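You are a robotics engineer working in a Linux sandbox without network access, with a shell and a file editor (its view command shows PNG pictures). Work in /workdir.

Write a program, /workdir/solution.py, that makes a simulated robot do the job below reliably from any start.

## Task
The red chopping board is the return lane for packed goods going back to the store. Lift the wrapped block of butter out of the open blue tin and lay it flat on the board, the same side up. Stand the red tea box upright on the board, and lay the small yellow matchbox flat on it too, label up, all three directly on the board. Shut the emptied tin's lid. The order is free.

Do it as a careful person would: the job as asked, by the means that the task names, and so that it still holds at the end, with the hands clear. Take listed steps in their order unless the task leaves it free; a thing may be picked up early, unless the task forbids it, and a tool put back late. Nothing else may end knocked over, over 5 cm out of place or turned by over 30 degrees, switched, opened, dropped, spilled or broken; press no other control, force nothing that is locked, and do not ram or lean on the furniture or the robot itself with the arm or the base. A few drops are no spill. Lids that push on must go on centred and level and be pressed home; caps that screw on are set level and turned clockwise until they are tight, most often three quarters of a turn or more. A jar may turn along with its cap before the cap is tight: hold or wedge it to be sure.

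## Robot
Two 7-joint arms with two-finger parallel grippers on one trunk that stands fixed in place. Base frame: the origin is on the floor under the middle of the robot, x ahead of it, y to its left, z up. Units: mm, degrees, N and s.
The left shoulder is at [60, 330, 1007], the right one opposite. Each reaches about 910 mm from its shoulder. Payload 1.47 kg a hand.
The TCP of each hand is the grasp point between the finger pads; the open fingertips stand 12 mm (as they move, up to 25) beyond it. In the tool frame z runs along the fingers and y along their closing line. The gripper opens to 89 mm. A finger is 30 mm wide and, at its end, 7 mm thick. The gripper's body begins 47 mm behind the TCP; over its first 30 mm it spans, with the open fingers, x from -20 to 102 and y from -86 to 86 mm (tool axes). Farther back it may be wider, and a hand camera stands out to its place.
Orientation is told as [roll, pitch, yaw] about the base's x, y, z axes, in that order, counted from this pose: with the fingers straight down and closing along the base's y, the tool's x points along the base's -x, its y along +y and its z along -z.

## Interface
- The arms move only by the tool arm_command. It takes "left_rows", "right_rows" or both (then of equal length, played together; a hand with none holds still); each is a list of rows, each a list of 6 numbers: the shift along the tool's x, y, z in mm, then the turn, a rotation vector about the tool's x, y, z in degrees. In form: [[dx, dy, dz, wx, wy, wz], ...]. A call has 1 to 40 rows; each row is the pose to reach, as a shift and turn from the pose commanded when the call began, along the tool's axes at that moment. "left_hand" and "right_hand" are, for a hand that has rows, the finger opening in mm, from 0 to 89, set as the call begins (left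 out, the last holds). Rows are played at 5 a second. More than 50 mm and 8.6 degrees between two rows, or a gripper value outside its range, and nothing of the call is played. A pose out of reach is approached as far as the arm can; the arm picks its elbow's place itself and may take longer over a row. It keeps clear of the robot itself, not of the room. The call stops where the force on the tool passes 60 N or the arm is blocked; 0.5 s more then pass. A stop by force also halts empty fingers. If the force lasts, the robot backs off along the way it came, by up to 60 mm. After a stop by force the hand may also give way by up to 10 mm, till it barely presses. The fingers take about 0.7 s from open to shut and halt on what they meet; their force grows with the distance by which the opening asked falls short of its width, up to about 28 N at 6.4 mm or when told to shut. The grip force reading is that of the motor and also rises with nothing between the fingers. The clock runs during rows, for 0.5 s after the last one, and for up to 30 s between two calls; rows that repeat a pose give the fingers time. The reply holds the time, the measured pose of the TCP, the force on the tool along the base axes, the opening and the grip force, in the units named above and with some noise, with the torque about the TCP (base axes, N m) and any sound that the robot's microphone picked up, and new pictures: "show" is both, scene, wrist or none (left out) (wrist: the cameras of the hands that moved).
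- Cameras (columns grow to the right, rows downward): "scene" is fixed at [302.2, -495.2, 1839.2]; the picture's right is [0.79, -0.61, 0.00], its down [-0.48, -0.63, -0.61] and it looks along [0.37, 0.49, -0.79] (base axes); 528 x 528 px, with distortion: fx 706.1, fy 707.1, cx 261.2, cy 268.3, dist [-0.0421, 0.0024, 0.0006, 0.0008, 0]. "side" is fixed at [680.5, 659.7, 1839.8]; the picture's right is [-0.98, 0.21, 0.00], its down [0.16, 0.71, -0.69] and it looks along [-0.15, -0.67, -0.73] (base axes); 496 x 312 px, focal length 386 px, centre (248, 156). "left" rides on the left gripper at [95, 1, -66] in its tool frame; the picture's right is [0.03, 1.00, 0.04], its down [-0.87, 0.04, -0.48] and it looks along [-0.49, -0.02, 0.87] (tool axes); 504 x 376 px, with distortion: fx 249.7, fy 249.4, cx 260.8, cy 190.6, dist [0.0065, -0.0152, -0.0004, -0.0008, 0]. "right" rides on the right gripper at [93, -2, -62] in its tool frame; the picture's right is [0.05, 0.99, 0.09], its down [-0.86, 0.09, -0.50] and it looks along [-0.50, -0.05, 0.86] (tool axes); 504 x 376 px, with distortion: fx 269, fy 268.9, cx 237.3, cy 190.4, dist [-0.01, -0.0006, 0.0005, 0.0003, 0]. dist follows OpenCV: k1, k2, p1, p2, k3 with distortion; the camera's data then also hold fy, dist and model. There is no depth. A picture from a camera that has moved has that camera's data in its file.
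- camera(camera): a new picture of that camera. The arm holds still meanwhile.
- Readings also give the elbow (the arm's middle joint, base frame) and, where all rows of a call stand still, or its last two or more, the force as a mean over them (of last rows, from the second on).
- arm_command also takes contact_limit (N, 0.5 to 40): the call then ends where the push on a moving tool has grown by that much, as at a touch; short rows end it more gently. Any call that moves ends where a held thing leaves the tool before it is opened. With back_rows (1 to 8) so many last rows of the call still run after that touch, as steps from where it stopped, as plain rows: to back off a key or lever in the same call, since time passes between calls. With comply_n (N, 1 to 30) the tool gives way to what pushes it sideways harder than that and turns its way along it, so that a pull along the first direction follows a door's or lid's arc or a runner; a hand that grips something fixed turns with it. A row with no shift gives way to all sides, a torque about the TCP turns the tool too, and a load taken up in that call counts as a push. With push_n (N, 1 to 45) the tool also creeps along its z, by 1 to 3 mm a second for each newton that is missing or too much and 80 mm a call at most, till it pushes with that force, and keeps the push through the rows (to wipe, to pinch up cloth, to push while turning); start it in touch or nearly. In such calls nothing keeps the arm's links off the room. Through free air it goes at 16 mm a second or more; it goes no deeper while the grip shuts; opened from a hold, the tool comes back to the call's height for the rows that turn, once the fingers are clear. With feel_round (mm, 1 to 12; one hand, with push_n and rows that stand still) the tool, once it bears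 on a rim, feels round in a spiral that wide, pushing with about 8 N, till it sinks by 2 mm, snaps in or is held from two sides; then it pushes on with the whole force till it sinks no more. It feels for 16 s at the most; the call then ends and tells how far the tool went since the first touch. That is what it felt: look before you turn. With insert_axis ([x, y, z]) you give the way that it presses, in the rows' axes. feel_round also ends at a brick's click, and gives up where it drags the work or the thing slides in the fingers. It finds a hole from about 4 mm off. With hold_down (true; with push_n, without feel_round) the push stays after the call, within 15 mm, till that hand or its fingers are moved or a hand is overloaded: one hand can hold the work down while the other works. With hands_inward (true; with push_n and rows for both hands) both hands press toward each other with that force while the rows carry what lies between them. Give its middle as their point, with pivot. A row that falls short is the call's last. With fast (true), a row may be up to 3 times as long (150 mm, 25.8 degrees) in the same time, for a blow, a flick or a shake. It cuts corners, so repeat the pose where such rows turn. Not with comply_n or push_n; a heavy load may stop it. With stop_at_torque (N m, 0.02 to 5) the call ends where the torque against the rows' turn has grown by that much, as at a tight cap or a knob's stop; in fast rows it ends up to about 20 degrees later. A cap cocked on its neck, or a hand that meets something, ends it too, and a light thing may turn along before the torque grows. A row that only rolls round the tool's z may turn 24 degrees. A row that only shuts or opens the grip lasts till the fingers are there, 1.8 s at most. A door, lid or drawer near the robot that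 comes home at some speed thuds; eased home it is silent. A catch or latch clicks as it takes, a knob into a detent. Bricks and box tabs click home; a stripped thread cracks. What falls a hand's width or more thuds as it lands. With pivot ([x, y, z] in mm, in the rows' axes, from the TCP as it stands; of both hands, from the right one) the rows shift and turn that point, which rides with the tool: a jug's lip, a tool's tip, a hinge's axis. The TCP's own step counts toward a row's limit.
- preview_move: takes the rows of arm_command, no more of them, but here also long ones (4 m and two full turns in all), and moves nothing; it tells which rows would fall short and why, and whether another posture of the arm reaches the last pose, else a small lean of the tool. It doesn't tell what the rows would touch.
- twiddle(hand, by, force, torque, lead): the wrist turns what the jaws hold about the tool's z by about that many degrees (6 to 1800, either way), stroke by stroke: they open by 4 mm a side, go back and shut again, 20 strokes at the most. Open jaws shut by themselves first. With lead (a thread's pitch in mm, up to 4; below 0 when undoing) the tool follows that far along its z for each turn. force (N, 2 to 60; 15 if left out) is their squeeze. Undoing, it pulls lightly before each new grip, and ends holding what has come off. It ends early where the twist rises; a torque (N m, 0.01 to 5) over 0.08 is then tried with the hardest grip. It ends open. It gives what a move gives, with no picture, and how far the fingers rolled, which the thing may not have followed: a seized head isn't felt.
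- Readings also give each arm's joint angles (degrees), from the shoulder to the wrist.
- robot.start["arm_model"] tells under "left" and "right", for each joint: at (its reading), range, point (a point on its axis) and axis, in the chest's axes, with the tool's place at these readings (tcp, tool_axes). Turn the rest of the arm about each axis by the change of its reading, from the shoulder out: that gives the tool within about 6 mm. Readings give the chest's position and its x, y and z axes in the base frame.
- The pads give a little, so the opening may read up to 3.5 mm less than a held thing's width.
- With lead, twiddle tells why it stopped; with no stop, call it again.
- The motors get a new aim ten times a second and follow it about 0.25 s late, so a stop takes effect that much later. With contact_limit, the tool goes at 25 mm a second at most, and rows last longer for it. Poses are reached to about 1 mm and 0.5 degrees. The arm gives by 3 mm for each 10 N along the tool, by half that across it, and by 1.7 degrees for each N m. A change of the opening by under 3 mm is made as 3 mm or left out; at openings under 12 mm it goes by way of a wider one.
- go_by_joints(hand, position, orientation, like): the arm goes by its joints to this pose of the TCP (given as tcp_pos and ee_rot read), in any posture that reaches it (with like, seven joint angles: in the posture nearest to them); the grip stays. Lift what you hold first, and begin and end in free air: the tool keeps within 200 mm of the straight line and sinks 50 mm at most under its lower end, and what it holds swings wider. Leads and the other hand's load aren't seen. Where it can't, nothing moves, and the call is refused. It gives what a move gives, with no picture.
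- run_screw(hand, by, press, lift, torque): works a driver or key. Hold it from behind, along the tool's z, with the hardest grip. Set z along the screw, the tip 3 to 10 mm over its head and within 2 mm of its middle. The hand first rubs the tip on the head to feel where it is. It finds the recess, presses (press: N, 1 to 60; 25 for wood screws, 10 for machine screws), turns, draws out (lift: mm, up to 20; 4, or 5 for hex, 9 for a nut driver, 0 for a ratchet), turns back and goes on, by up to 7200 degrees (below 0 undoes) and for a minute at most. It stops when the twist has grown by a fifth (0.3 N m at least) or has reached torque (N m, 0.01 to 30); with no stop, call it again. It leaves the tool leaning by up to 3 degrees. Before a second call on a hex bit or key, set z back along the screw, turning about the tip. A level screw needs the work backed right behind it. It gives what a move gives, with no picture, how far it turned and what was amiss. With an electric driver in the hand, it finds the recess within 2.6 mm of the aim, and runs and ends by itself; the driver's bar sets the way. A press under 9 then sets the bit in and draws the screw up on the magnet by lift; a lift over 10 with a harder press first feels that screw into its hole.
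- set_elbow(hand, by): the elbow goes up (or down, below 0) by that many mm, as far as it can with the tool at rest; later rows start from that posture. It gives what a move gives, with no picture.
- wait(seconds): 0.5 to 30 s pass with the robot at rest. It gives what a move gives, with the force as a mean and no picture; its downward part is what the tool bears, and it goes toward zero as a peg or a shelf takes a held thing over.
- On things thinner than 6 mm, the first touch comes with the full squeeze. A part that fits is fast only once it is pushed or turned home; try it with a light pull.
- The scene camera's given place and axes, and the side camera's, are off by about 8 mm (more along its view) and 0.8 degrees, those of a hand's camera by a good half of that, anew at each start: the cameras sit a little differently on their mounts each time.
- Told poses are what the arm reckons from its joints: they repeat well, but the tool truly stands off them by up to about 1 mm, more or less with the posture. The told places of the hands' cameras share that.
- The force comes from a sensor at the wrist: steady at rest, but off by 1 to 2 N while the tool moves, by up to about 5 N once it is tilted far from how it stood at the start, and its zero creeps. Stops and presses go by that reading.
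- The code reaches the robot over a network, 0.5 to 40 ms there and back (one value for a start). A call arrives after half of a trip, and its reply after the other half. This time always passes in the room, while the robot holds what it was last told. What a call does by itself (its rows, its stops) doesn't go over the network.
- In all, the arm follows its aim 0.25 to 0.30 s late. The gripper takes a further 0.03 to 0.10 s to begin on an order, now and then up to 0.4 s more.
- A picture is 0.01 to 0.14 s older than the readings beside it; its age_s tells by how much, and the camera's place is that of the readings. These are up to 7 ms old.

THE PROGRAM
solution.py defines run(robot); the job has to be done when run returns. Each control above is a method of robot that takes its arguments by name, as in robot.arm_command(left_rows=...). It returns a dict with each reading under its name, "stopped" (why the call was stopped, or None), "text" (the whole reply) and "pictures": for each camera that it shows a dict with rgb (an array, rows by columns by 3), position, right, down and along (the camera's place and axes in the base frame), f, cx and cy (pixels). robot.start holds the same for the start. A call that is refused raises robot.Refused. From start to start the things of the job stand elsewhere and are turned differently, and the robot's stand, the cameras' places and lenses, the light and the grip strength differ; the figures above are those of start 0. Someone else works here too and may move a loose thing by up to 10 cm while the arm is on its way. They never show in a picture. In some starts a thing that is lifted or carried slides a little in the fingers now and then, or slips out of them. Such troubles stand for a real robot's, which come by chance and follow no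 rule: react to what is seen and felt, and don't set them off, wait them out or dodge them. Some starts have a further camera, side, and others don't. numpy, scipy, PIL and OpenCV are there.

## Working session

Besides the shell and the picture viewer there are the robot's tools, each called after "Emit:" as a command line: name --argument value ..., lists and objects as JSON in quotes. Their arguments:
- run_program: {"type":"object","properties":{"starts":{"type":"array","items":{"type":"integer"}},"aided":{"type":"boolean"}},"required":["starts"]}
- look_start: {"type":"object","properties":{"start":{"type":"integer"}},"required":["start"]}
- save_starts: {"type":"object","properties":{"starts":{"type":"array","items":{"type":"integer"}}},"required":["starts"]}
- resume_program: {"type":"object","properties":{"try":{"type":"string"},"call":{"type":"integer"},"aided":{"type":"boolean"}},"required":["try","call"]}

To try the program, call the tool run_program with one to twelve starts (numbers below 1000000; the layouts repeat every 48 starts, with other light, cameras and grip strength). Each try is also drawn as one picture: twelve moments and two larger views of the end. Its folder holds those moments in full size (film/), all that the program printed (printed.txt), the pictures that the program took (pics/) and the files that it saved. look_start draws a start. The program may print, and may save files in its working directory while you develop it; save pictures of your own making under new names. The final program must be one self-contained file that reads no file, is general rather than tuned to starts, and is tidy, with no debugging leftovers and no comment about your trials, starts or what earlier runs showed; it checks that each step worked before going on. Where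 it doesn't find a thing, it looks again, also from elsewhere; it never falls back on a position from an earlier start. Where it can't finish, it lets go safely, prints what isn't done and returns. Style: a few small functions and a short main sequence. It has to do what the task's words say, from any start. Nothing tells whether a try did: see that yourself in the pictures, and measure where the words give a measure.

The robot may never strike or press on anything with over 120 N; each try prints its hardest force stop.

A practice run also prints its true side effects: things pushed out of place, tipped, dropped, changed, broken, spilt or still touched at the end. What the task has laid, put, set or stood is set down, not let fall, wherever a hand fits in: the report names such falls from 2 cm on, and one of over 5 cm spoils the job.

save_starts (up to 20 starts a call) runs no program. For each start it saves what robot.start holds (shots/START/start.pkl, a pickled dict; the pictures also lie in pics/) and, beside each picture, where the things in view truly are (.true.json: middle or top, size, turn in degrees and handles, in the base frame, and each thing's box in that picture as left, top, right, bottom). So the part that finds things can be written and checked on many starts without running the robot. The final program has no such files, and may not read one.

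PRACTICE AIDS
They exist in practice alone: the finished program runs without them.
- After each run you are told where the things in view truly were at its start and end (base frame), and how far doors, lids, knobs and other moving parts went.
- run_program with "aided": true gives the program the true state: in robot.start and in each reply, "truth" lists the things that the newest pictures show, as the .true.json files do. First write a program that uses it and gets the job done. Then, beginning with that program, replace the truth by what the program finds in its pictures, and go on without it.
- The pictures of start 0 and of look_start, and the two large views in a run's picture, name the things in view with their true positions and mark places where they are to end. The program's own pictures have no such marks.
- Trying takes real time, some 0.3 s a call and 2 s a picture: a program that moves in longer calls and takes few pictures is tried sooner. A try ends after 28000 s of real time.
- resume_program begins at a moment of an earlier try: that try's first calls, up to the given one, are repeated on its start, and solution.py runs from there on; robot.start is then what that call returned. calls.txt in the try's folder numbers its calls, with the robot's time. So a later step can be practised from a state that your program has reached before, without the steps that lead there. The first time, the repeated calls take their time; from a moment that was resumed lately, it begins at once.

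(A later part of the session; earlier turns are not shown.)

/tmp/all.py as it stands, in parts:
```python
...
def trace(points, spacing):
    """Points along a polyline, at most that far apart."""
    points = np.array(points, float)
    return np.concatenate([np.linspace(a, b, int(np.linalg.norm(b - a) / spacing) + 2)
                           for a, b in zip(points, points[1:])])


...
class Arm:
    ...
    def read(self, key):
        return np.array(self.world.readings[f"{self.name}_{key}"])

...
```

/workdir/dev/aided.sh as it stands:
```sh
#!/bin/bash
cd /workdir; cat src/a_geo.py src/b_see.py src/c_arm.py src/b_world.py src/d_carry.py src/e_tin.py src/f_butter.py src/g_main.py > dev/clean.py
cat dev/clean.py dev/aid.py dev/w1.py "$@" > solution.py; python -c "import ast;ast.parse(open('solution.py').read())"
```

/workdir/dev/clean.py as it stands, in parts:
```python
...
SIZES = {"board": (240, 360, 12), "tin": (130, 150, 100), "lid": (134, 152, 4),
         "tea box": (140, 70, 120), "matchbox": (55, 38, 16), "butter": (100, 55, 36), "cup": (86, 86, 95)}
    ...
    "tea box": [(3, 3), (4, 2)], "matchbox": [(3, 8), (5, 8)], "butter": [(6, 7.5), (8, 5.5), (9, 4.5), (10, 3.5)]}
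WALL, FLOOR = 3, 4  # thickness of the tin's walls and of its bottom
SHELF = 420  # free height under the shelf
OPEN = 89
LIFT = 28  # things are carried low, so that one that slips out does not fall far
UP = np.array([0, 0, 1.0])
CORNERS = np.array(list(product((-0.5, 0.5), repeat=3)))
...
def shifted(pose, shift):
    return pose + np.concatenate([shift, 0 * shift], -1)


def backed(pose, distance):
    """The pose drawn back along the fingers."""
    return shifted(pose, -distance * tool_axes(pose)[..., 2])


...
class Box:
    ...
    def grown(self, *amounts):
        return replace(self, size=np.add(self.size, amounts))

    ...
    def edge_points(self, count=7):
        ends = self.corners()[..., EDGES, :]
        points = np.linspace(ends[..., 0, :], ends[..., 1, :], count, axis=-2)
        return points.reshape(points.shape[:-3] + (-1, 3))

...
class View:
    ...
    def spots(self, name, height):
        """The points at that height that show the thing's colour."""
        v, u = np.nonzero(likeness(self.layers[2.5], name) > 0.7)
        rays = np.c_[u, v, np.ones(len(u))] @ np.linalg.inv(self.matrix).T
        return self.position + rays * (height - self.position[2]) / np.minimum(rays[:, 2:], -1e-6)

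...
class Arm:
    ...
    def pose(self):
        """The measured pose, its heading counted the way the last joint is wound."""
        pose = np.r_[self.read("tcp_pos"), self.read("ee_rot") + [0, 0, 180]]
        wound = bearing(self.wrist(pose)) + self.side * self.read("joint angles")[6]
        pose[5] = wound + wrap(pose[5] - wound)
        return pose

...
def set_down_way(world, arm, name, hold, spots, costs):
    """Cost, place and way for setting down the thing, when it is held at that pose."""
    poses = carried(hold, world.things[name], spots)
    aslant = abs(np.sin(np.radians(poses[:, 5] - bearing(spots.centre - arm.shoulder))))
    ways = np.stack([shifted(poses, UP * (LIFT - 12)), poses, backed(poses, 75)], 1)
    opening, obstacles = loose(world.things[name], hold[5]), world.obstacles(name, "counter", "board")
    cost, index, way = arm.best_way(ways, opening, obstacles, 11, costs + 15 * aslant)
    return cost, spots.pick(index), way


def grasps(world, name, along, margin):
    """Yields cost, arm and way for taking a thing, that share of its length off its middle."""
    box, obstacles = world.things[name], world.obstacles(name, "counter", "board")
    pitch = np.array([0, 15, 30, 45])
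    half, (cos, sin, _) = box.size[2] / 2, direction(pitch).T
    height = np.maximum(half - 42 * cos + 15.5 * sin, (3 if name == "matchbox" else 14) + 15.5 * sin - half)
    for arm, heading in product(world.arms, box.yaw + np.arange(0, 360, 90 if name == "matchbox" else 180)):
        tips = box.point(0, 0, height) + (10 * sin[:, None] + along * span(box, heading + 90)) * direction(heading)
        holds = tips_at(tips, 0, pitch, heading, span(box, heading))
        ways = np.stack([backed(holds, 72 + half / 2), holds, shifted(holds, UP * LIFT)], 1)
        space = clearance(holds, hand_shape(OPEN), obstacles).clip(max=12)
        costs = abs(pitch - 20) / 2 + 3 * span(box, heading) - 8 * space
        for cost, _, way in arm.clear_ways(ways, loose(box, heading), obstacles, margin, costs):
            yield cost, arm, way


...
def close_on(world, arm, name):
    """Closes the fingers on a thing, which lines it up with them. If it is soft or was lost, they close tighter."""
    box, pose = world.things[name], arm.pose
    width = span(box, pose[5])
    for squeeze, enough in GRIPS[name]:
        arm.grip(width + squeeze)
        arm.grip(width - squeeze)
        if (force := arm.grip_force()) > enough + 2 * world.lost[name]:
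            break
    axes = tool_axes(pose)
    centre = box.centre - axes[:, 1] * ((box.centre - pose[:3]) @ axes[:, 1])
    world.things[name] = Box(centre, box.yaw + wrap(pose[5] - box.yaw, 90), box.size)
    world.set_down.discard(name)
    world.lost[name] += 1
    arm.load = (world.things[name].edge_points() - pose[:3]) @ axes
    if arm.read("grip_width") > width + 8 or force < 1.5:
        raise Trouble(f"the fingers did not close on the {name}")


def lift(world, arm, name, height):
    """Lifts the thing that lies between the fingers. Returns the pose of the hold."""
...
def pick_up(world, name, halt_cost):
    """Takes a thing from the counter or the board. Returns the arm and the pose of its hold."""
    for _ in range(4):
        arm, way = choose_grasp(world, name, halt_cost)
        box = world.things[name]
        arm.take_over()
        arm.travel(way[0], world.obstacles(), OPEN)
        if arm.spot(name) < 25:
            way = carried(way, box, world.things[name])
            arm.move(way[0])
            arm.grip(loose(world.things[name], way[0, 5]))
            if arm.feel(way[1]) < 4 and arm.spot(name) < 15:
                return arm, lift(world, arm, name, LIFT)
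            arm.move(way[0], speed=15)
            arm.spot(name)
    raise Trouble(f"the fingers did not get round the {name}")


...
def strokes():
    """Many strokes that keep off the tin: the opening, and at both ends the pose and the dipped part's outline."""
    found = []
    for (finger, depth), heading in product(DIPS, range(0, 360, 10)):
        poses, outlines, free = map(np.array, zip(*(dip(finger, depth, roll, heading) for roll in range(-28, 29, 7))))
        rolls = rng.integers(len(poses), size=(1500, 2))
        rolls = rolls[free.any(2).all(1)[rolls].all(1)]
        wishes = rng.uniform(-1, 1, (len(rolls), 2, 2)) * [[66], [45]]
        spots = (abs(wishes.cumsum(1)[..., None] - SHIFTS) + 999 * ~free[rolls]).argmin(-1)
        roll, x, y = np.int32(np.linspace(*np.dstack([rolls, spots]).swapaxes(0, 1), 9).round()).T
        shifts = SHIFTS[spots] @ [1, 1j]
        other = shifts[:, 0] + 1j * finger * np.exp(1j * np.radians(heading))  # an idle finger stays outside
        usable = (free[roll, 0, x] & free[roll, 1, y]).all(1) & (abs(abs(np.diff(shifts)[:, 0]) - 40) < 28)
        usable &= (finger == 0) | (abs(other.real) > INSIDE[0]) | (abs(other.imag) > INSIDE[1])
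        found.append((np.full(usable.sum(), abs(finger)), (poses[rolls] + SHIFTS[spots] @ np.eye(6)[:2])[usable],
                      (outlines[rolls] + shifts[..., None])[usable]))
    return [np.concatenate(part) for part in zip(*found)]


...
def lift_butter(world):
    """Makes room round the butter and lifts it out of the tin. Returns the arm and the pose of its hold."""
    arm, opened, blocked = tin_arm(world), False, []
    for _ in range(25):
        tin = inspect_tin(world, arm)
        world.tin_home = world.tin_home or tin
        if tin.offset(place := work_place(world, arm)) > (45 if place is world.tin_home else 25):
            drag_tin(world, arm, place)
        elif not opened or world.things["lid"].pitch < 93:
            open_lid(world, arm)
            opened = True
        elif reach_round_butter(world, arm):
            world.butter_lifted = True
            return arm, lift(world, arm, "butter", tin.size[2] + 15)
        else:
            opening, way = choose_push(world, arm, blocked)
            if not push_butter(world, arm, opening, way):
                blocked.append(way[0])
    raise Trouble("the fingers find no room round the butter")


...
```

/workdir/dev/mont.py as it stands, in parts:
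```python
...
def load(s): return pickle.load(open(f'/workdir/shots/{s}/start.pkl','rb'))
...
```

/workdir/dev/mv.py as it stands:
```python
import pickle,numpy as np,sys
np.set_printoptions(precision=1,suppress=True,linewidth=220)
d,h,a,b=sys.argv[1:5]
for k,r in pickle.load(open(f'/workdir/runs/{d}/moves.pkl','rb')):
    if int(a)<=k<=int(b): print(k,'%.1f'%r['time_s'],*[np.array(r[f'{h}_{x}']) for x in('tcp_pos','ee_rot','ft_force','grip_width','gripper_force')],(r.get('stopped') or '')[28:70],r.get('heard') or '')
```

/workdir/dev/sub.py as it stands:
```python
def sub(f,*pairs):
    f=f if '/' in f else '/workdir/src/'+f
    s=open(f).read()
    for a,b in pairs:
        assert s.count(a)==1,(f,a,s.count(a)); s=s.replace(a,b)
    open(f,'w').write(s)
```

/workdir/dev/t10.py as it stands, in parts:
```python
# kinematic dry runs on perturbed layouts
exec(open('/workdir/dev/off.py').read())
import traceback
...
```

View /workdir/runs/089_start117/film.png

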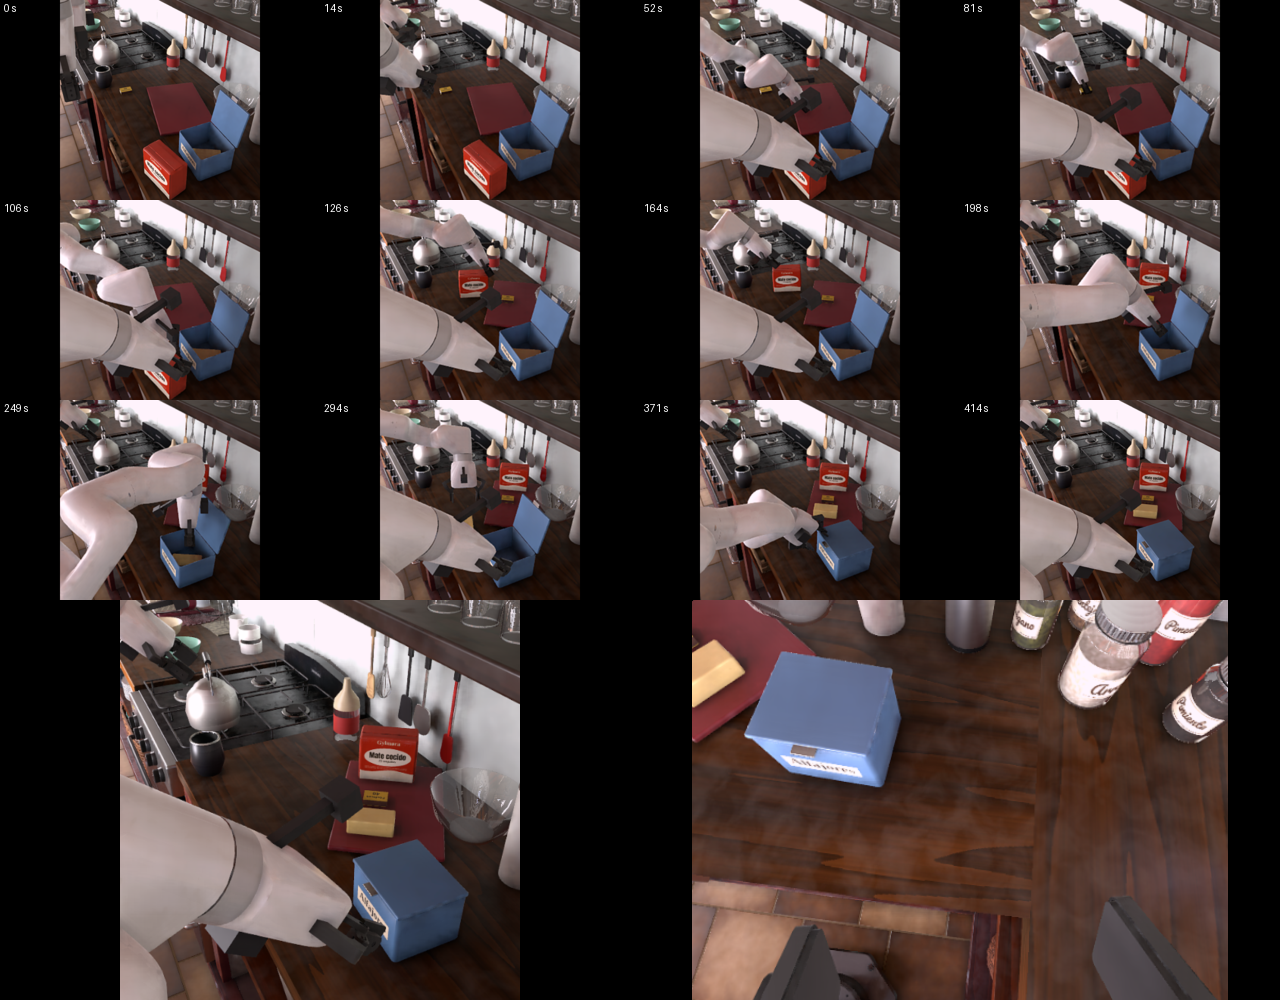

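```bash
cd /workdir && python dev/mv.py 089_start117 left 42 56; python - <<'E'
import pickle,numpy as np,glob,re
# how far things had slid down in the fingers when they touched down
for d in sorted(sum((glob.glob(f'/workdir/runs/{a}_*') for a in ['052','060','063','074','087','088','089']),[])):
    try: mv=dict(pickle.load(open(d+'/moves.pkl','rb')))
    except Exception: continue
    txt=open(d+'/trace.txt').read(); o=[]
    for m in re.finditer(r'(pick_up .*?|lift_butter) t=\d+ call (\d+)\n.*\nput_down (\w+) (.*) t=\d+ call (\d+)',txt):
        a,h,name,b=int(m[2]),m[3],m[4],int(m[5])
        z0=mv[a-1][h+'_tcp_pos'][2]
        k=max(k for k in range(a,b) if k in mv and mv[k][h+'_gripper_force']>1.5)
        o.append('%s%+.0f'%(name[0] if m[1]!='lift_butter' else 'B',mv[k][h+'_tcp_pos'][2]-z0))
    print(d.split('/')[-1],*o)
E
```

```text
42 101.6 [ 492.  -113.9 1099. ] [ -0.2  29.6 104.7] [-0.5  0.2 -0.2] 88.7 0.0  
43 106.3 [ 505.6 -163.5 1011.5] [ -0.2  30.  104.7] [0.4 0.7 0. ] 88.7 0.0  
45 108.3 [ 505.5 -163.5 1011.5] [  0.   30.2 104.8] [0.  0.4 0. ] 72.8 0.0  
46 110.0 [ 505.5 -163.5 1011.7] [  0.   30.3 104.8] [-0.1  0.4  0.7] 69.6 9.0  
47 111.2 [ 505.5 -163.5 1011.7] [  0.   30.3 104.8] [0.  0.3 0. ] 69.6 9.5  
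48 112.4 [ 505.5 -163.5 1011.7] [  0.   30.3 104.8] [0.  0.3 0.1] 69.6 10.1  
49 113.3 [ 505.4 -163.7 1039.8] [  0.   30.2 104.8] [ 0.   0.1 -1. ] 69.6 9.5  
50 119.8 [ 546.   270.2 1039.8] [ -0.4  30.2 156.2] [-0.3  0.2  2.6] 69.6 10.7  
51 122.5 [ 731.5  304.6 1042.7] [ -0.3  30.1 168. ] [-1.   0.4  6.5] 69.6 12.3  
52 123.5 [ 732.   305.2 1040.4] [  0.   29.8 168.2] [ 0.1  0.1 -1.2] 69.6 11.5 : the force on the tool changed by as much 
53 124.7 [ 731.7  304.3 1039.3] [  0.   30.  168.3] [-0.2  0.1  0.5] 69.6 10.3 : the force on the tool changed by as much 
54 126.4 [ 731.7  304.3 1039.3] [  0.   30.  168.3] [-0.1  0.1  0.1] 88.7 0.1  
55 128.1 [ 695.1  312.8 1104.1] [ -0.1  30.  168.3] [0.  0.3 0.1] 88.7 0.0  
052_start48 t+45 m+12 B-5 b+11
052_start49 t+12 m+12 B-4 b+11
052_start51 m+4 m+15 B-4 b+12
052_start52 t-2 m+15 B-4
052_start54 t+11 m+12 B-8 b+11
052_start55 t+12 m+17
052_start57 t+12 m+12 B-4
052_start58 t+10 m+14 B-4 b+11
052_start60 t+12 m+12 B-4 b+12
052_start61 t+12 m+12 B+3 b+12
052_start62 t+12 m+12 B+8
052_start63 t+11 m+12 B-6 b+12
060_start35 t+13 m+10 B-4 b+12
060_start48 t+1 m+18 B-4 b+26
060_start51 t+18 m+12 B-4 b+12
060_start52 t+9 m+12 B-4 b+19
060_start55 t+14 m+12 B-4 b+12
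060_start57 t+12 m+12 B-4 b+12
063_start64 m+20 B-4 b+12
063_start65 m+12 t+12 B-4 b+12
063_start68 m+12 t+12 B-4 b+11
063_start69 m+11 t+13 B-4 b+11
063_start70 m+12 t+12 B-4 b+12
063_start71 m+12 t+10 B-7 b+11
063_start72 t+11 m+12 b+11
063_start73 m+16 B+2 b+12
063_start75 m+16 t+12 B-0 b+8
063_start77 t+7 t+12 m+6 B-4 b+12
063_start81 t+12 m+12 B-4 b+12
063_start82 t+12 m+12 B-4 b+12
074_start50 m+12 t+7 B-3 b+11
074_start53 t+12 m+15 B-4 b+6
074_start56 m+12 t+12 B-4 b+12
074_start59 t+10 m+12 B-4 b-0
074_start64 t+24 m+14 B-4 b+12
074_start66 m+18
074_start67 m+14 t+10 B-5 b+12
074_start73 m+14 t+10 B-0 b+12
074_start74 t+19 m+12 B+3 b+18
074_start76 t+39 m+15 B-4 b+12
074_start78 t+12 m+12 B-4 b+12
074_start79 t+12 m+12 B-4 b+12
087_start100 t+12 m+12 B-4 b+12
087_start101 t+24 m+20 B-5 b+12
087_start103 t+12 m+15 B-0 b+12
087_start104 m+12 t+12 B-4 b+12
087_start66 t+11 m+12 B-4 b+19
087_start80 t+12 m+16 b+15
087_start83 t+10 m+12 B-4 b+12
087_start96 t+11 m+12 B+15 b+12
087_start97 m+15 t+11 B+2 b+12
087_start98 m+16 t+12 B+5 b+28
087_start99 m+12 t+12 B-4 b+12
088_start105 t+11 m+12 B-4 b+12
088_start106 t+12 m+12 B-4 b+12
088_start107 t+18 m+12 b+11
088_start108 t+11 m+11 b+28
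088_start109 t+12 m+12 B-3 b+16
088_start110 t+11 m+12 B-4 b+12
088_start111 m+15 t+10 b+16
088_start112 t+12 m+12 B-4 b+12
088_start113 m+12 t+12 B-0 b+12
088_start114 t+12 m+12 B-4 b+12
088_start115 m+12 t+11 B-4 b+12
088_start116 t+12 m+14 B-15 b+12
089_start117 m+12 t+12 B+8 b+12
089_start118 m+12 t+12 B-4 b+12
089_start119 m+12 t+10 B-4 b+12
089_start120 t+12 m+12 B-4 b+12
089_start121 m+12 t+12 B+0 b+12
089_start122 t+12 m+12 B-4 b+12
089_start123 m+12 t+12 B+1 b+12
089_start124 t+10 m+12 B-4 b+12
089_start125 t+0 t+12 m+12 B-4 b+12
089_start126 t+11 m+12 B-4 b+12
089_start127 t+10 m+12 B-4 b+12
089_start128 t+12 m+13 B-5 b+12
```

```bash
cd /workdir && python - <<'E'
import pickle
for d in ('074_start66','052_start48','052_start51','052_start52','060_start52'):
  log=pickle.load(open(f'/workdir/runs/{d}/log.pkl','rb'))
  last=None; print(d,log[0][4]['chopping board']['centre'],log[0][4]['chopping board']['yaw'])
  for i,(n,c,p,tr,K,r) in enumerate(log):
    b=K.get('tea box')
    if b and (last is None or b['centre']!=last['centre']): print('  ',i,{k:v for k,v in b.items() if k not in('box','name')}); last=b
E
python dev/mv.py 074_start66 left 31 35; python dev/mv.py 089_start121 right 135 152; python dev/mv.py 089_start123 left 114 122;
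```

```text
074_start66 [783.0, 133.0, 898.0] -174.0
   0 {'centre': [565.0, -123.0, 952.0], 'size': [140.0, 70.0, 120.0], 'yaw': -39.0, 'tilt': 0, 'foot_top_z': [892.0, 1012.0]}
   14 {'centre': [637.0, 66.0, 936.0], 'size': [140.0, 70.0, 120.0], 'yaw': -35.0, 'tilt': 86, 'foot_top_z': [892.0, 979.0]}
   24 {'centre': [578.0, 83.0, 933.0], 'size': [140.0, 70.0, 120.0], 'yaw': -35.0, 'tilt': 88, 'foot_top_z': [892.0, 974.0]}
052_start48 [757.0, 155.0, 908.0] 172.0
   0 {'centre': [519.0, -134.0, 962.0], 'size': [140.0, 70.0, 120.0], 'yaw': 106.0, 'tilt': 0, 'foot_top_z': [902.0, 1022.0]}
   14 {'centre': [555.0, -74.0, 962.0], 'size': [140.0, 70.0, 120.0], 'yaw': 116.0, 'tilt': 0, 'foot_top_z': [902.0, 1022.0]}
   29 {'centre': [746.0, 277.0, 974.0], 'size': [140.0, 70.0, 120.0], 'yaw': 172.0, 'tilt': 0, 'foot_top_z': [914.0, 1034.0]}
052_start51 [768.0, -11.0, 901.0] -178.0
   0 {'centre': [539.0, -27.0, 955.0], 'size': [140.0, 70.0, 120.0], 'yaw': 95.0, 'tilt': 0, 'foot_top_z': [895.0, 1015.0]}
   14 {'centre': [628.0, 35.0, 965.0], 'size': [140.0, 70.0, 120.0], 'yaw': 126.0, 'tilt': 9, 'foot_top_z': [895.0, 1035.0]}
   28 {'centre': [625.0, 34.0, 965.0], 'size': [140.0, 70.0, 120.0], 'yaw': 125.0, 'tilt': 9, 'foot_top_z': [895.0, 1034.0]}
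   38 {'centre': [623.0, 31.0, 965.0], 'size': [140.0, 70.0, 120.0], 'yaw': 125.0, 'tilt': 8, 'foot_top_z': [895.0, 1034.0]}
   48 {'centre': [620.0, 30.0, 964.0], 'size': [140.0, 70.0, 120.0], 'yaw': 124.0, 'tilt': 8, 'foot_top_z': [895.0, 1033.0]}
   58 {'centre': [618.0, 28.0, 964.0], 'size': [140.0, 70.0, 120.0], 'yaw': 124.0, 'tilt': 8, 'foot_top_z': [895.0, 1033.0]}
   68 {'centre': [615.0, 26.0, 964.0], 'size': [140.0, 70.0, 120.0], 'yaw': 124.0, 'tilt': 8, 'foot_top_z': [895.0, 1032.0]}
052_start52 [777.0, 186.0, 911.0] -175.0
   0 {'centre': [595.0, -167.0, 965.0], 'size': [140.0, 70.0, 120.0], 'yaw': 76.0, 'tilt': 0, 'foot_top_z': [905.0, 1025.0]}
   14 {'centre': [673.0, 165.0, 977.0], 'size': [140.0, 70.0, 120.0], 'yaw': 155.0, 'tilt': 0, 'foot_top_z': [917.0, 1037.0]}
   24 {'centre': [743.0, 307.0, 977.0], 'size': [140.0, 70.0, 120.0], 'yaw': -175.0, 'tilt': 0, 'foot_top_z': [917.0, 1037.0]}
060_start52 [777.0, 186.0, 911.0] -175.0
   0 {'centre': [595.0, -167.0, 965.0], 'size': [140.0, 70.0, 120.0], 'yaw': 76.0, 'tilt': 0, 'foot_top_z': [905.0, 1025.0]}
   14 {'centre': [616.0, -100.0, 965.0], 'size': [140.0, 70.0, 120.0], 'yaw': 81.0, 'tilt': 0, 'foot_top_z': [905.0, 1025.0]}
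   24 {'centre': [744.0, 306.0, 977.0], 'size': [140.0, 70.0, 120.0], 'yaw': -175.0, 'tilt': 0, 'foot_top_z': [917.0, 1037.0]}
31 81.0 [ 564.7 -122.4  993.2] [  0.   15.2 141.1] [-0.4 -0.3  0.9] 68.6 4.8  
32 82.3 [ 564.1 -122.9 1037.8] [  0.   15.2 141.1] [ 0.4  0.2 -0.7] 68.6 4.6  
33 85.6 [ 647.1   46.1 1037.7] [ -0.1  15.1 161.1] [ 0.1  0.  -0.1] 66.7 0.0 ): the held thing left the tool; the comma 
34 87.3 [ 647.    46.1 1037.6] [ -0.1  15.  161.1] [0.1 0.  0.1] 81.9 0.0  
35 88.7 [ 646.9   46.7 1087.8] [ -0.1  15.  161.1] [ 0.2  0.1 -0.1] 81.9 0.2  
135 288.2 [ 640.7 -304.9 1147. ] [-34.1  -0.1  69.4] [-1.4  1.2  0.5] 60.0 0.0  
136 290.7 [ 667.1 -313.7 1109.7] [-34.6   0.1  69.4] [-1.6  1.2  0.6] 60.0 0.0  
137 295.3 [ 599.5 -287.6 1015.1] [-35.   -0.2  69.3] [-1.5  1.   1. ] 60.0 0.5  
138 296.9 [ 601.4 -286.6 1012.7] [-36.   -0.4  69.4] [-1.8  1.   3.7] 60.8 1.2 ): the force on the tool changed by as muc 
139 298.3 [ 601.1 -286.7 1011.9] [-37.2  -0.5  69.5] [-1.4  1.4  3.3] 60.8 1.6 ): the force on the tool changed by as muc 
140 300.5 [ 605.5 -285.5 1009.9] [-39.8  -0.9  69.6] [-2.1  1.5  6.3] 61.2 2.5 ): the force on the tool changed by as muc 
141 302.7 [ 607.5 -284.3 1008.8] [-41.4  -0.9  69.8] [-1.7  1.6  6.1] 61.2 2.5 ): the force on the tool changed by as muc 
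142 304.8 [ 608.4 -283.6 1008.4] [-42.1  -0.8  69.7] [-1.7  1.7  6.7] 61.2 3.6 ): the force on the tool changed by as muc 
143 307.0 [ 608.2 -284.4 1000.3] [-42.4  -0.6  69.7] [-1.8  1.   1.4] 66.9 0.2 ): the force on the tool passed its limit  click
144 309.6 [ 608.  -283.5 1000.6] [-41.4  -0.8  69.7] [-2.1  1.3  6.2] 66.9 2.8 d): the force on the tool changed by as mu 
145 311.4 [ 600.1 -288.5 1071.3] [-34.2  -0.3  69.2] [-1.4  1.   0.2] 65.9 0.0  
146 316.8 [ 644.6 -267.6 1092.3] [  0.   33.7 159.5] [-1.5  1.2  0.6] 65.9 0.1  
147 317.5 [ 644.3 -267.7 1091. ] [ -0.3  34.2 159.2] [-1.6  1.   0.6] 65.9 0.1  
148 319.3 [ 644.3 -267.7 1091. ] [ -0.3  34.2 159.2] [-1.4  1.1  0.6] 88.7 0.1  
150 320.8 [ 656.3 -262.2 1091.8] [  0.   33.8 159.3] [-1.6  1.1  0.4] 88.7 0.0  
152 323.8 [ 429.5 -348.7 1239. ] [   0.4   45.3 -164.7] [-1.6  0.3 -0.9] 88.7 0.1  
114 259.8 [561.6  59.7 948.1] [   0.3   15.  -175.2] [ 0.2 -0.4  2.8] 52.1 10.1  
115 261.0 [561.6  59.7 948.1] [   0.3   15.  -175.2] [ 0.6 -0.3  2.9] 52.1 10.8  
116 262.2 [561.6  59.7 948.1] [   0.3   15.  -175.2] [ 0.4 -0.4  3. ] 52.1 10.1  
117 263.4 [560.9  59.2 975.7] [   0.2   14.9 -175.2] [ 0.4  0.3 -3.3] 52.1 10.3  
118 265.7 [655.1  69.8 980.4] [  0.1  15.1 166.6] [ 0.6 -0.4  1.1] 49.1 0.6 : the held thing left the tool; the comman 
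119 267.5 [654.4  69.1 978.9] [  0.1  15.1 167.1] [-0.2 -0.1  0.5] 65.1 0.1  
120 269.4 [ 654.1   68.4 1073.4] [  0.1  15.1 167.1] [ 0.1 -0.3  0.9] 65.1 0.0  
121 272.6 [ 431.3  351.1 1240.4] [ -0.1  45.  164.5] [-0.1 -0.1  0.5] 64.9 0.0  
122 274.4 [ 431.5  351.2 1240.3] [ -0.1  45.  164.6] [-0.2 -0.2  0.8] 88.8 0.1  
```

```bash
cd /workdir && cat > /tmp/p.py <<'E'
import sys; sys.path.insert(0,'/workdir/dev')
from sub import sub
sub('a_geo.py',("LIFT = 28  # things are carried low, so that one that slips out does not fall far\n",""),
("WALL, FLOOR = 3, 4","""LIFTS = {"tea box": 62, "matchbox": 38, "butter": 48}  # they clear the board even if they slide down in the fingers
WALL, FLOOR = 3, 4"""))
sub('d_carry.py',("UP * (LIFT - 12)","UP * (LIFTS[name] - SIZES[\"board\"][2])"),("shifted(holds, UP * LIFT)","shifted(holds, UP * LIFTS[name])"),("lift(world, arm, name, LIFT)","lift(world, arm, name, LIFTS[name])"))
sub('f_butter.py',("size=(1500, 2)","size=(6000, 2)"))
E
python /tmp/p.py && dev/aided.sh && awk 'length > 120 {print FILENAME": "FNR": "length}' dev/clean.py; cat dev/t3.py; cat dev/t10.py; time python dev/t3.py 2>&1 | tail -40
```

```text
# kinematic dry run of the plans on the saved layouts
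exec(open('/workdir/dev/off.py').read())
_pd=put_down; out=[]
def put_down(world,arm,name,hold,h):
    _pd(world,arm,name,hold,h); out.append('%s:%s%.0f%s'%(name[0],arm.name[0].upper(),hold[4],np.round(world.things['board'].local(world.things[name].centre)[:2]).astype(int)))
_c=FArm.command
def cmd(s,poses,**o):
    _c(s,poses,**o); wr=s.wrist(poses); s.minx=min(getattr(s,'minx',999),wr[:,0].min())
FArm.command=cmd
def go(st):
    w=mkworld(st); t0=time.time(); out.clear(); out.append('yaw %.0f'%w.things['tin'].yaw)
    try:
        tin=w.things['tin']; b=w.things['butter']; w.things['butter']=Box(tin.point(0,0,-28),tin.yaw+np.copysign(39,wrap(b.yaw-tin.yaw,180)),b.size)
        for n in ('tea box','matchbox','butter'): step=n; bring_to_board(w,n)
        out.append('pull %.0f'%np.linalg.norm(w.things['tin'].centre-w.tin_home.centre))
        step='lid'; shut_lid(w); step='back'; push_tin_back(w); step='park'
        for a in w.arms: a.park()
    except Trouble as e: out.append('TROUBLE %s %s'%(step,e))
    return ' '.join([str(st),*out,'rows %d minx %s %.0fs'%(w.rows,[int(getattr(a,'minx',999)) for a in w.arms],time.time()-t0)])
with mp.Pool(2) as pool:
    for o in pool.imap(go,list(map(int,sys.argv[1:])) or [s for s in range(36) if s!=7]): print(o,flush=True)
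# kinematic dry runs on perturbed layouts
exec(open('/workdir/dev/off.py').read())
import traceback
def perturb(w,r):
    if os.environ.get('REAL'): return real(w,r)
    T=w.things; b=T['board']; piv=b.point(-150,-100); da=r.normal(0,4); dx=np.r_[r.normal(0,22,2),0]
    for n in T:
        if n!='counter': T[n]=replace(T[n],centre=piv+dx+rotation(0,0,da)@(T[n].centre-piv),yaw=T[n].yaw+da)
    for n,s in (('tea box',25),('matchbox',25),('tin',12)):
        for _ in range(100):
            c=replace(T[n],centre=T[n].centre+np.r_[r.normal(0,s,2),0],yaw=T[n].yaw+(r.normal(0,4) if n=='tin' else r.uniform(-90,90)))
            if room(c,w.obstacles(n,'counter','lid','butter'))>12: T[n]=c; break
    tin=T['tin']; T['lid']=lid_box(tin,r.uniform(75,105)); T['butter']=Box(tin.point(0,0,-28),tin.yaw+r.choice([-39,39]),SIZES['butter'])
def real(w,r):
    T=w.things; n=carrying_order(w)[0]
    for _ in range(100):
        c=replace(T[n],centre=T[n].centre+r.uniform(50,100)*direction(r.uniform(0,360)),yaw=T[n].yaw+r.uniform(-25,25))
        if room(c,w.obstacles(n,'counter','lid','butter'))>8 and T['board'].local(c.centre)[0]>-310 and (room(T['matchbox'],[c])>8 or n=='matchbox'): T[n]=c; break
    tin=T['tin']; T['lid']=lid_box(tin,r.uniform(75,105)); T['butter']=Box(tin.point(0,0,-28),tin.yaw+r.choice([-39,39]),SIZES['butter'])
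def go(a):
    st,seed=a; w=mkworld(st); perturb(w,np.random.default_rng(seed*100+st)); out=[]
    for step,args in [(bring_to_board,(n,)) for n in carrying_order(w)]+[(shut_lid,()),(push_tin_back,())]:
        for k in range(3):
            try: step(w,*args); break
            except Trouble as e:
                out.append('%s%s: %s'%(step.__name__[:5],args,'>'.join(f.name for f in traceback.extract_tb(e.__traceback__)[2:]))); clear_hands(w)
        else: out=out[:-2]+['FAIL']; break
    t=w.things['tin']
    return a,out,'d%.0f'%min(np.linalg.norm((t.centre-a.shoulder)[:2]) for a in w.arms)
if __name__=='__main__':
  L=list(map(int,sys.argv[3:])) or [s for s in range(36) if s!=7]
  with mp.Pool(2) as pool:
    n=0
    for a,o,d in pool.imap(go,[(s,k) for k in range(int(sys.argv[1]),int(sys.argv[2])) for s in L]):
        n+=1
        if o: print(a,d,*o,flush=True)
    print(n,'runs')
0 yaw -6 t:L30[-25 120] m:L15[-40 -15] b:R0[-190 -150] b:L15[ -40 -105] pull 75 rows 705 minx [201, 201] 5s
1 yaw 54 t:L30[-25 120] m:L15[-40 -15] b:L1[-190 -120] b:L15[ -40 -105] pull 75 rows 639 minx [78, 201] 5s
2 yaw 33 t:L30[-25 120] m:L15[-40 -15] b:L1[-190  -90] b:L15[ -40 -105] pull 75 rows 643 minx [115, 201] 5s
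3 yaw 7 t:L30[  5 120] m:L15[-55 -15] b:R1[-190 -105] b:R15[ -40 -105] pull 75 rows 661 minx [201, 201] 4s
4 yaw 1 t:L45[-25 120] m:L15[-40 -15] b:R0[-190 -120] b:L30[ -25 -105] pull 118 rows 712 minx [201, 201] 4s
5 yaw 2 t:L30[-25 120] m:L30[-40 -15] b:R0[-190 -135] b:L15[ -25 -105] pull 75 rows 730 minx [201, 201] 4s
6 yaw 51 t:L30[-25 120] m:L15[-40 -15] b:L1[-190 -105] b:L15[ -40 -105] pull 75 rows 616 minx [156, 201] 4s
8 yaw 3 t:L30[-10 120] m:L15[-40 -15] b:R0[-190 -120] b:L30[ -25 -105] pull 75 rows 715 minx [201, 201] 4s
9 yaw -12 t:L30[-25 120] m:L30[-40 -15] b:R0[-190 -120] b:L30[ -40 -105] pull 75 rows 696 minx [201, 201] 5s
10 yaw -7 t:L30[-25 120] m:L30[-40 -15] b:R0[-190 -105] b:L30[ -40 -105] pull 75 rows 697 minx [200, 201] 4s
11 yaw -12 t:L30[-25 120] m:L30[-40 -15] b:R0[-190 -120] b:R30[ -40 -105] pull 76 rows 646 minx [201, 201] 3s
12 yaw 9 t:L30[-25 120] m:L15[-40 -15] b:R1[-190 -150] b:L15[ -40 -105] pull 81 rows 717 minx [201, 195] 4s
13 yaw 7 t:L30[-25 120] m:L45[-40 -15] b:R0[-190 -150] b:L30[ -40 -105] pull 75 rows 695 minx [199, 201] 4s
14 yaw -42 t:R45[-25 120] m:R15[-40 -15] b:R0[-190 -105] b:R30[ 20 -90] pull 75 rows 633 minx [201, 200] 4s
15 yaw -3 t:L30[ 20 120] m:L15[-40 -15] b:R0[-190  -90] b:L15[ -40 -105] pull 75 rows 723 minx [201, 193] 4s
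16 yaw -1 t:L30[-25 120] m:L45[-40 -15] b:R0[-190 -120] b:L30[ -40 -105] pull 83 rows 700 minx [175, 201] 4s
17 yaw -9 t:L30[ 20 120] m:L15[-40 -15] b:R0[-190 -150] b:L15[ -25 -105] pull 75 rows 725 minx [201, 201] 4s
18 yaw -18 t:L30[-25 120] m:L15[-40 -15] b:R0[-190 -120] b:R30[ -40 -105] pull 76 rows 647 minx [201, 201] 4s
19 yaw -38 t:R30[-25 120] m:R15[-40 -15] b:R0[-190  -75] b:R30[ 20 -90] pull 75 rows 632 minx [201, 122] 3s
20 yaw 5 t:L30[-25 120] m:L30[-40 -15] b:R0[-190 -150] b:L30[ -40 -105] pull 75 rows 699 minx [197, 201] 4s
21 yaw 0 t:L30[-25 120] m:L0[-55 -15] b:R0[-190 -150] b:L15[ -40 -105] pull 75 rows 708 minx [196, 201] 5s
22 yaw 12 t:L30[ 20 120] m:L15[-40 -15] b:R0[-190 -150] b:L15[ -25 -105] pull 75 rows 688 minx [196, 201] 4s
23 yaw 6 t:L30[-25 120] m:L15[-40 -15] b:R0[-190 -150] b:L15[ -40 -105] pull 75 rows 702 minx [200, 201] 4s
24 yaw -22 t:L30[-25 120] m:L30[-40 -15] b:R0[-190  -90] b:L30[ -40 -105] pull 75 rows 707 minx [201, 201] 4s
25 yaw -20 t:L45[-25 120] m:L30[-40 -15] b:R0[-190  -90] b:R15[ -40 -105] pull 75 rows 619 minx [201, 201] 4s
26 yaw 6 t:L30[-25 120] m:L30[-40 -15] b:R0[-190 -120] b:L30[ -40 -105] pull 75 rows 703 minx [201, 194] 5s
27 yaw 14 t:L15[-25 120] m:L15[-40 -15] b:R0[-190 -120] b:L15[ -40 -105] pull 75 rows 701 minx [195, 201] 4s
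28 yaw 12 t:L30[-25 120] m:L15[-40 -15] b:R0[-190 -135] b:L30[ -25 -105] pull 75 rows 678 minx [196, 201] 4s
29 yaw -1 t:R45[-190   60] t:L45[-25 120] m:L30[-40 -15] b:R1[-190 -150] b:L30[ -40 -105] pull 113 rows 777 minx [201, 200] 5s
30 yaw -2 t:L30[-25 120] m:L30[-40 -15] b:R0[-190 -135] b:R30[ -40 -105] pull 92 rows 634 minx [184, 198] 4s
31 yaw -56 t:R30[-25 120] m:R15[-40 -15] b:R0[-190 -105] b:R30[ 20 -90] pull 75 rows 643 minx [201, 132] 4s
32 yaw 5 t:L30[-25 120] m:L15[-40 -15] b:R1[-190 -135] b:L15[ -40 -105] pull 75 rows 719 minx [201, 193] 4s
33 yaw 10 t:L30[-25 120] m:L15[-40 -15] b:R1[-190 -120] b:L0[ -40 -105] pull 93 rows 708 minx [201, 201] 4s
34 yaw 1 t:L15[-25 120] m:L15[-40 -15] b:R0[-190  -90] b:L30[ -25 -105] pull 75 rows 709 minx [201, 201] 3s
35 yaw 7 t:L30[-25 120] m:L15[-40 -15] b:R0[-190 -105] b:R45[   5 -105] pull 114 rows 649 minx [201, 201] 3s
real	1m15.758s
user	2m20.999s
sys	0m5.140s
```

```bash
cd /workdir && cat > /tmp/p.py <<'E'
import sys; sys.path.insert(0,'/workdir/dev')
from sub import sub
sub('d_carry.py',("""    ways = np.stack([shifted(poses, UP * (LIFTS[name] - SIZES["board"][2])), poses, backed(poses, 75)], 1)
""","""    descent = world.counter + LIFTS[name] + SIZES[name][2] - spots.top
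    ways = np.stack([shifted(poses, UP * descent[:, None]), poses, backed(poses, 75)], 1)
"""),
("""    arm.load = (world.things[name].edge_points() - pose[:3]) @ axes
""","""    arm.load = (world.things[name].grown(0, 0, 24).edge_points() - pose[:3]) @ axes  # it may sag in the fingers
"""))
sub('f_butter.py',("tin.size[2] + 15)","tin.size[2] + 25)"))
E
python /tmp/p.py && dev/aided.sh && awk 'length > 120 {print FILENAME": "FNR": "length}' dev/clean.py; python dev/t3.py 2>&1 | grep -c -v TROUBLE; time REAL=1 python dev/t10.py 0 3
```

```text
35
105 runs
real	3m27.020s
user	6m35.756s
sys	0m11.745s
```

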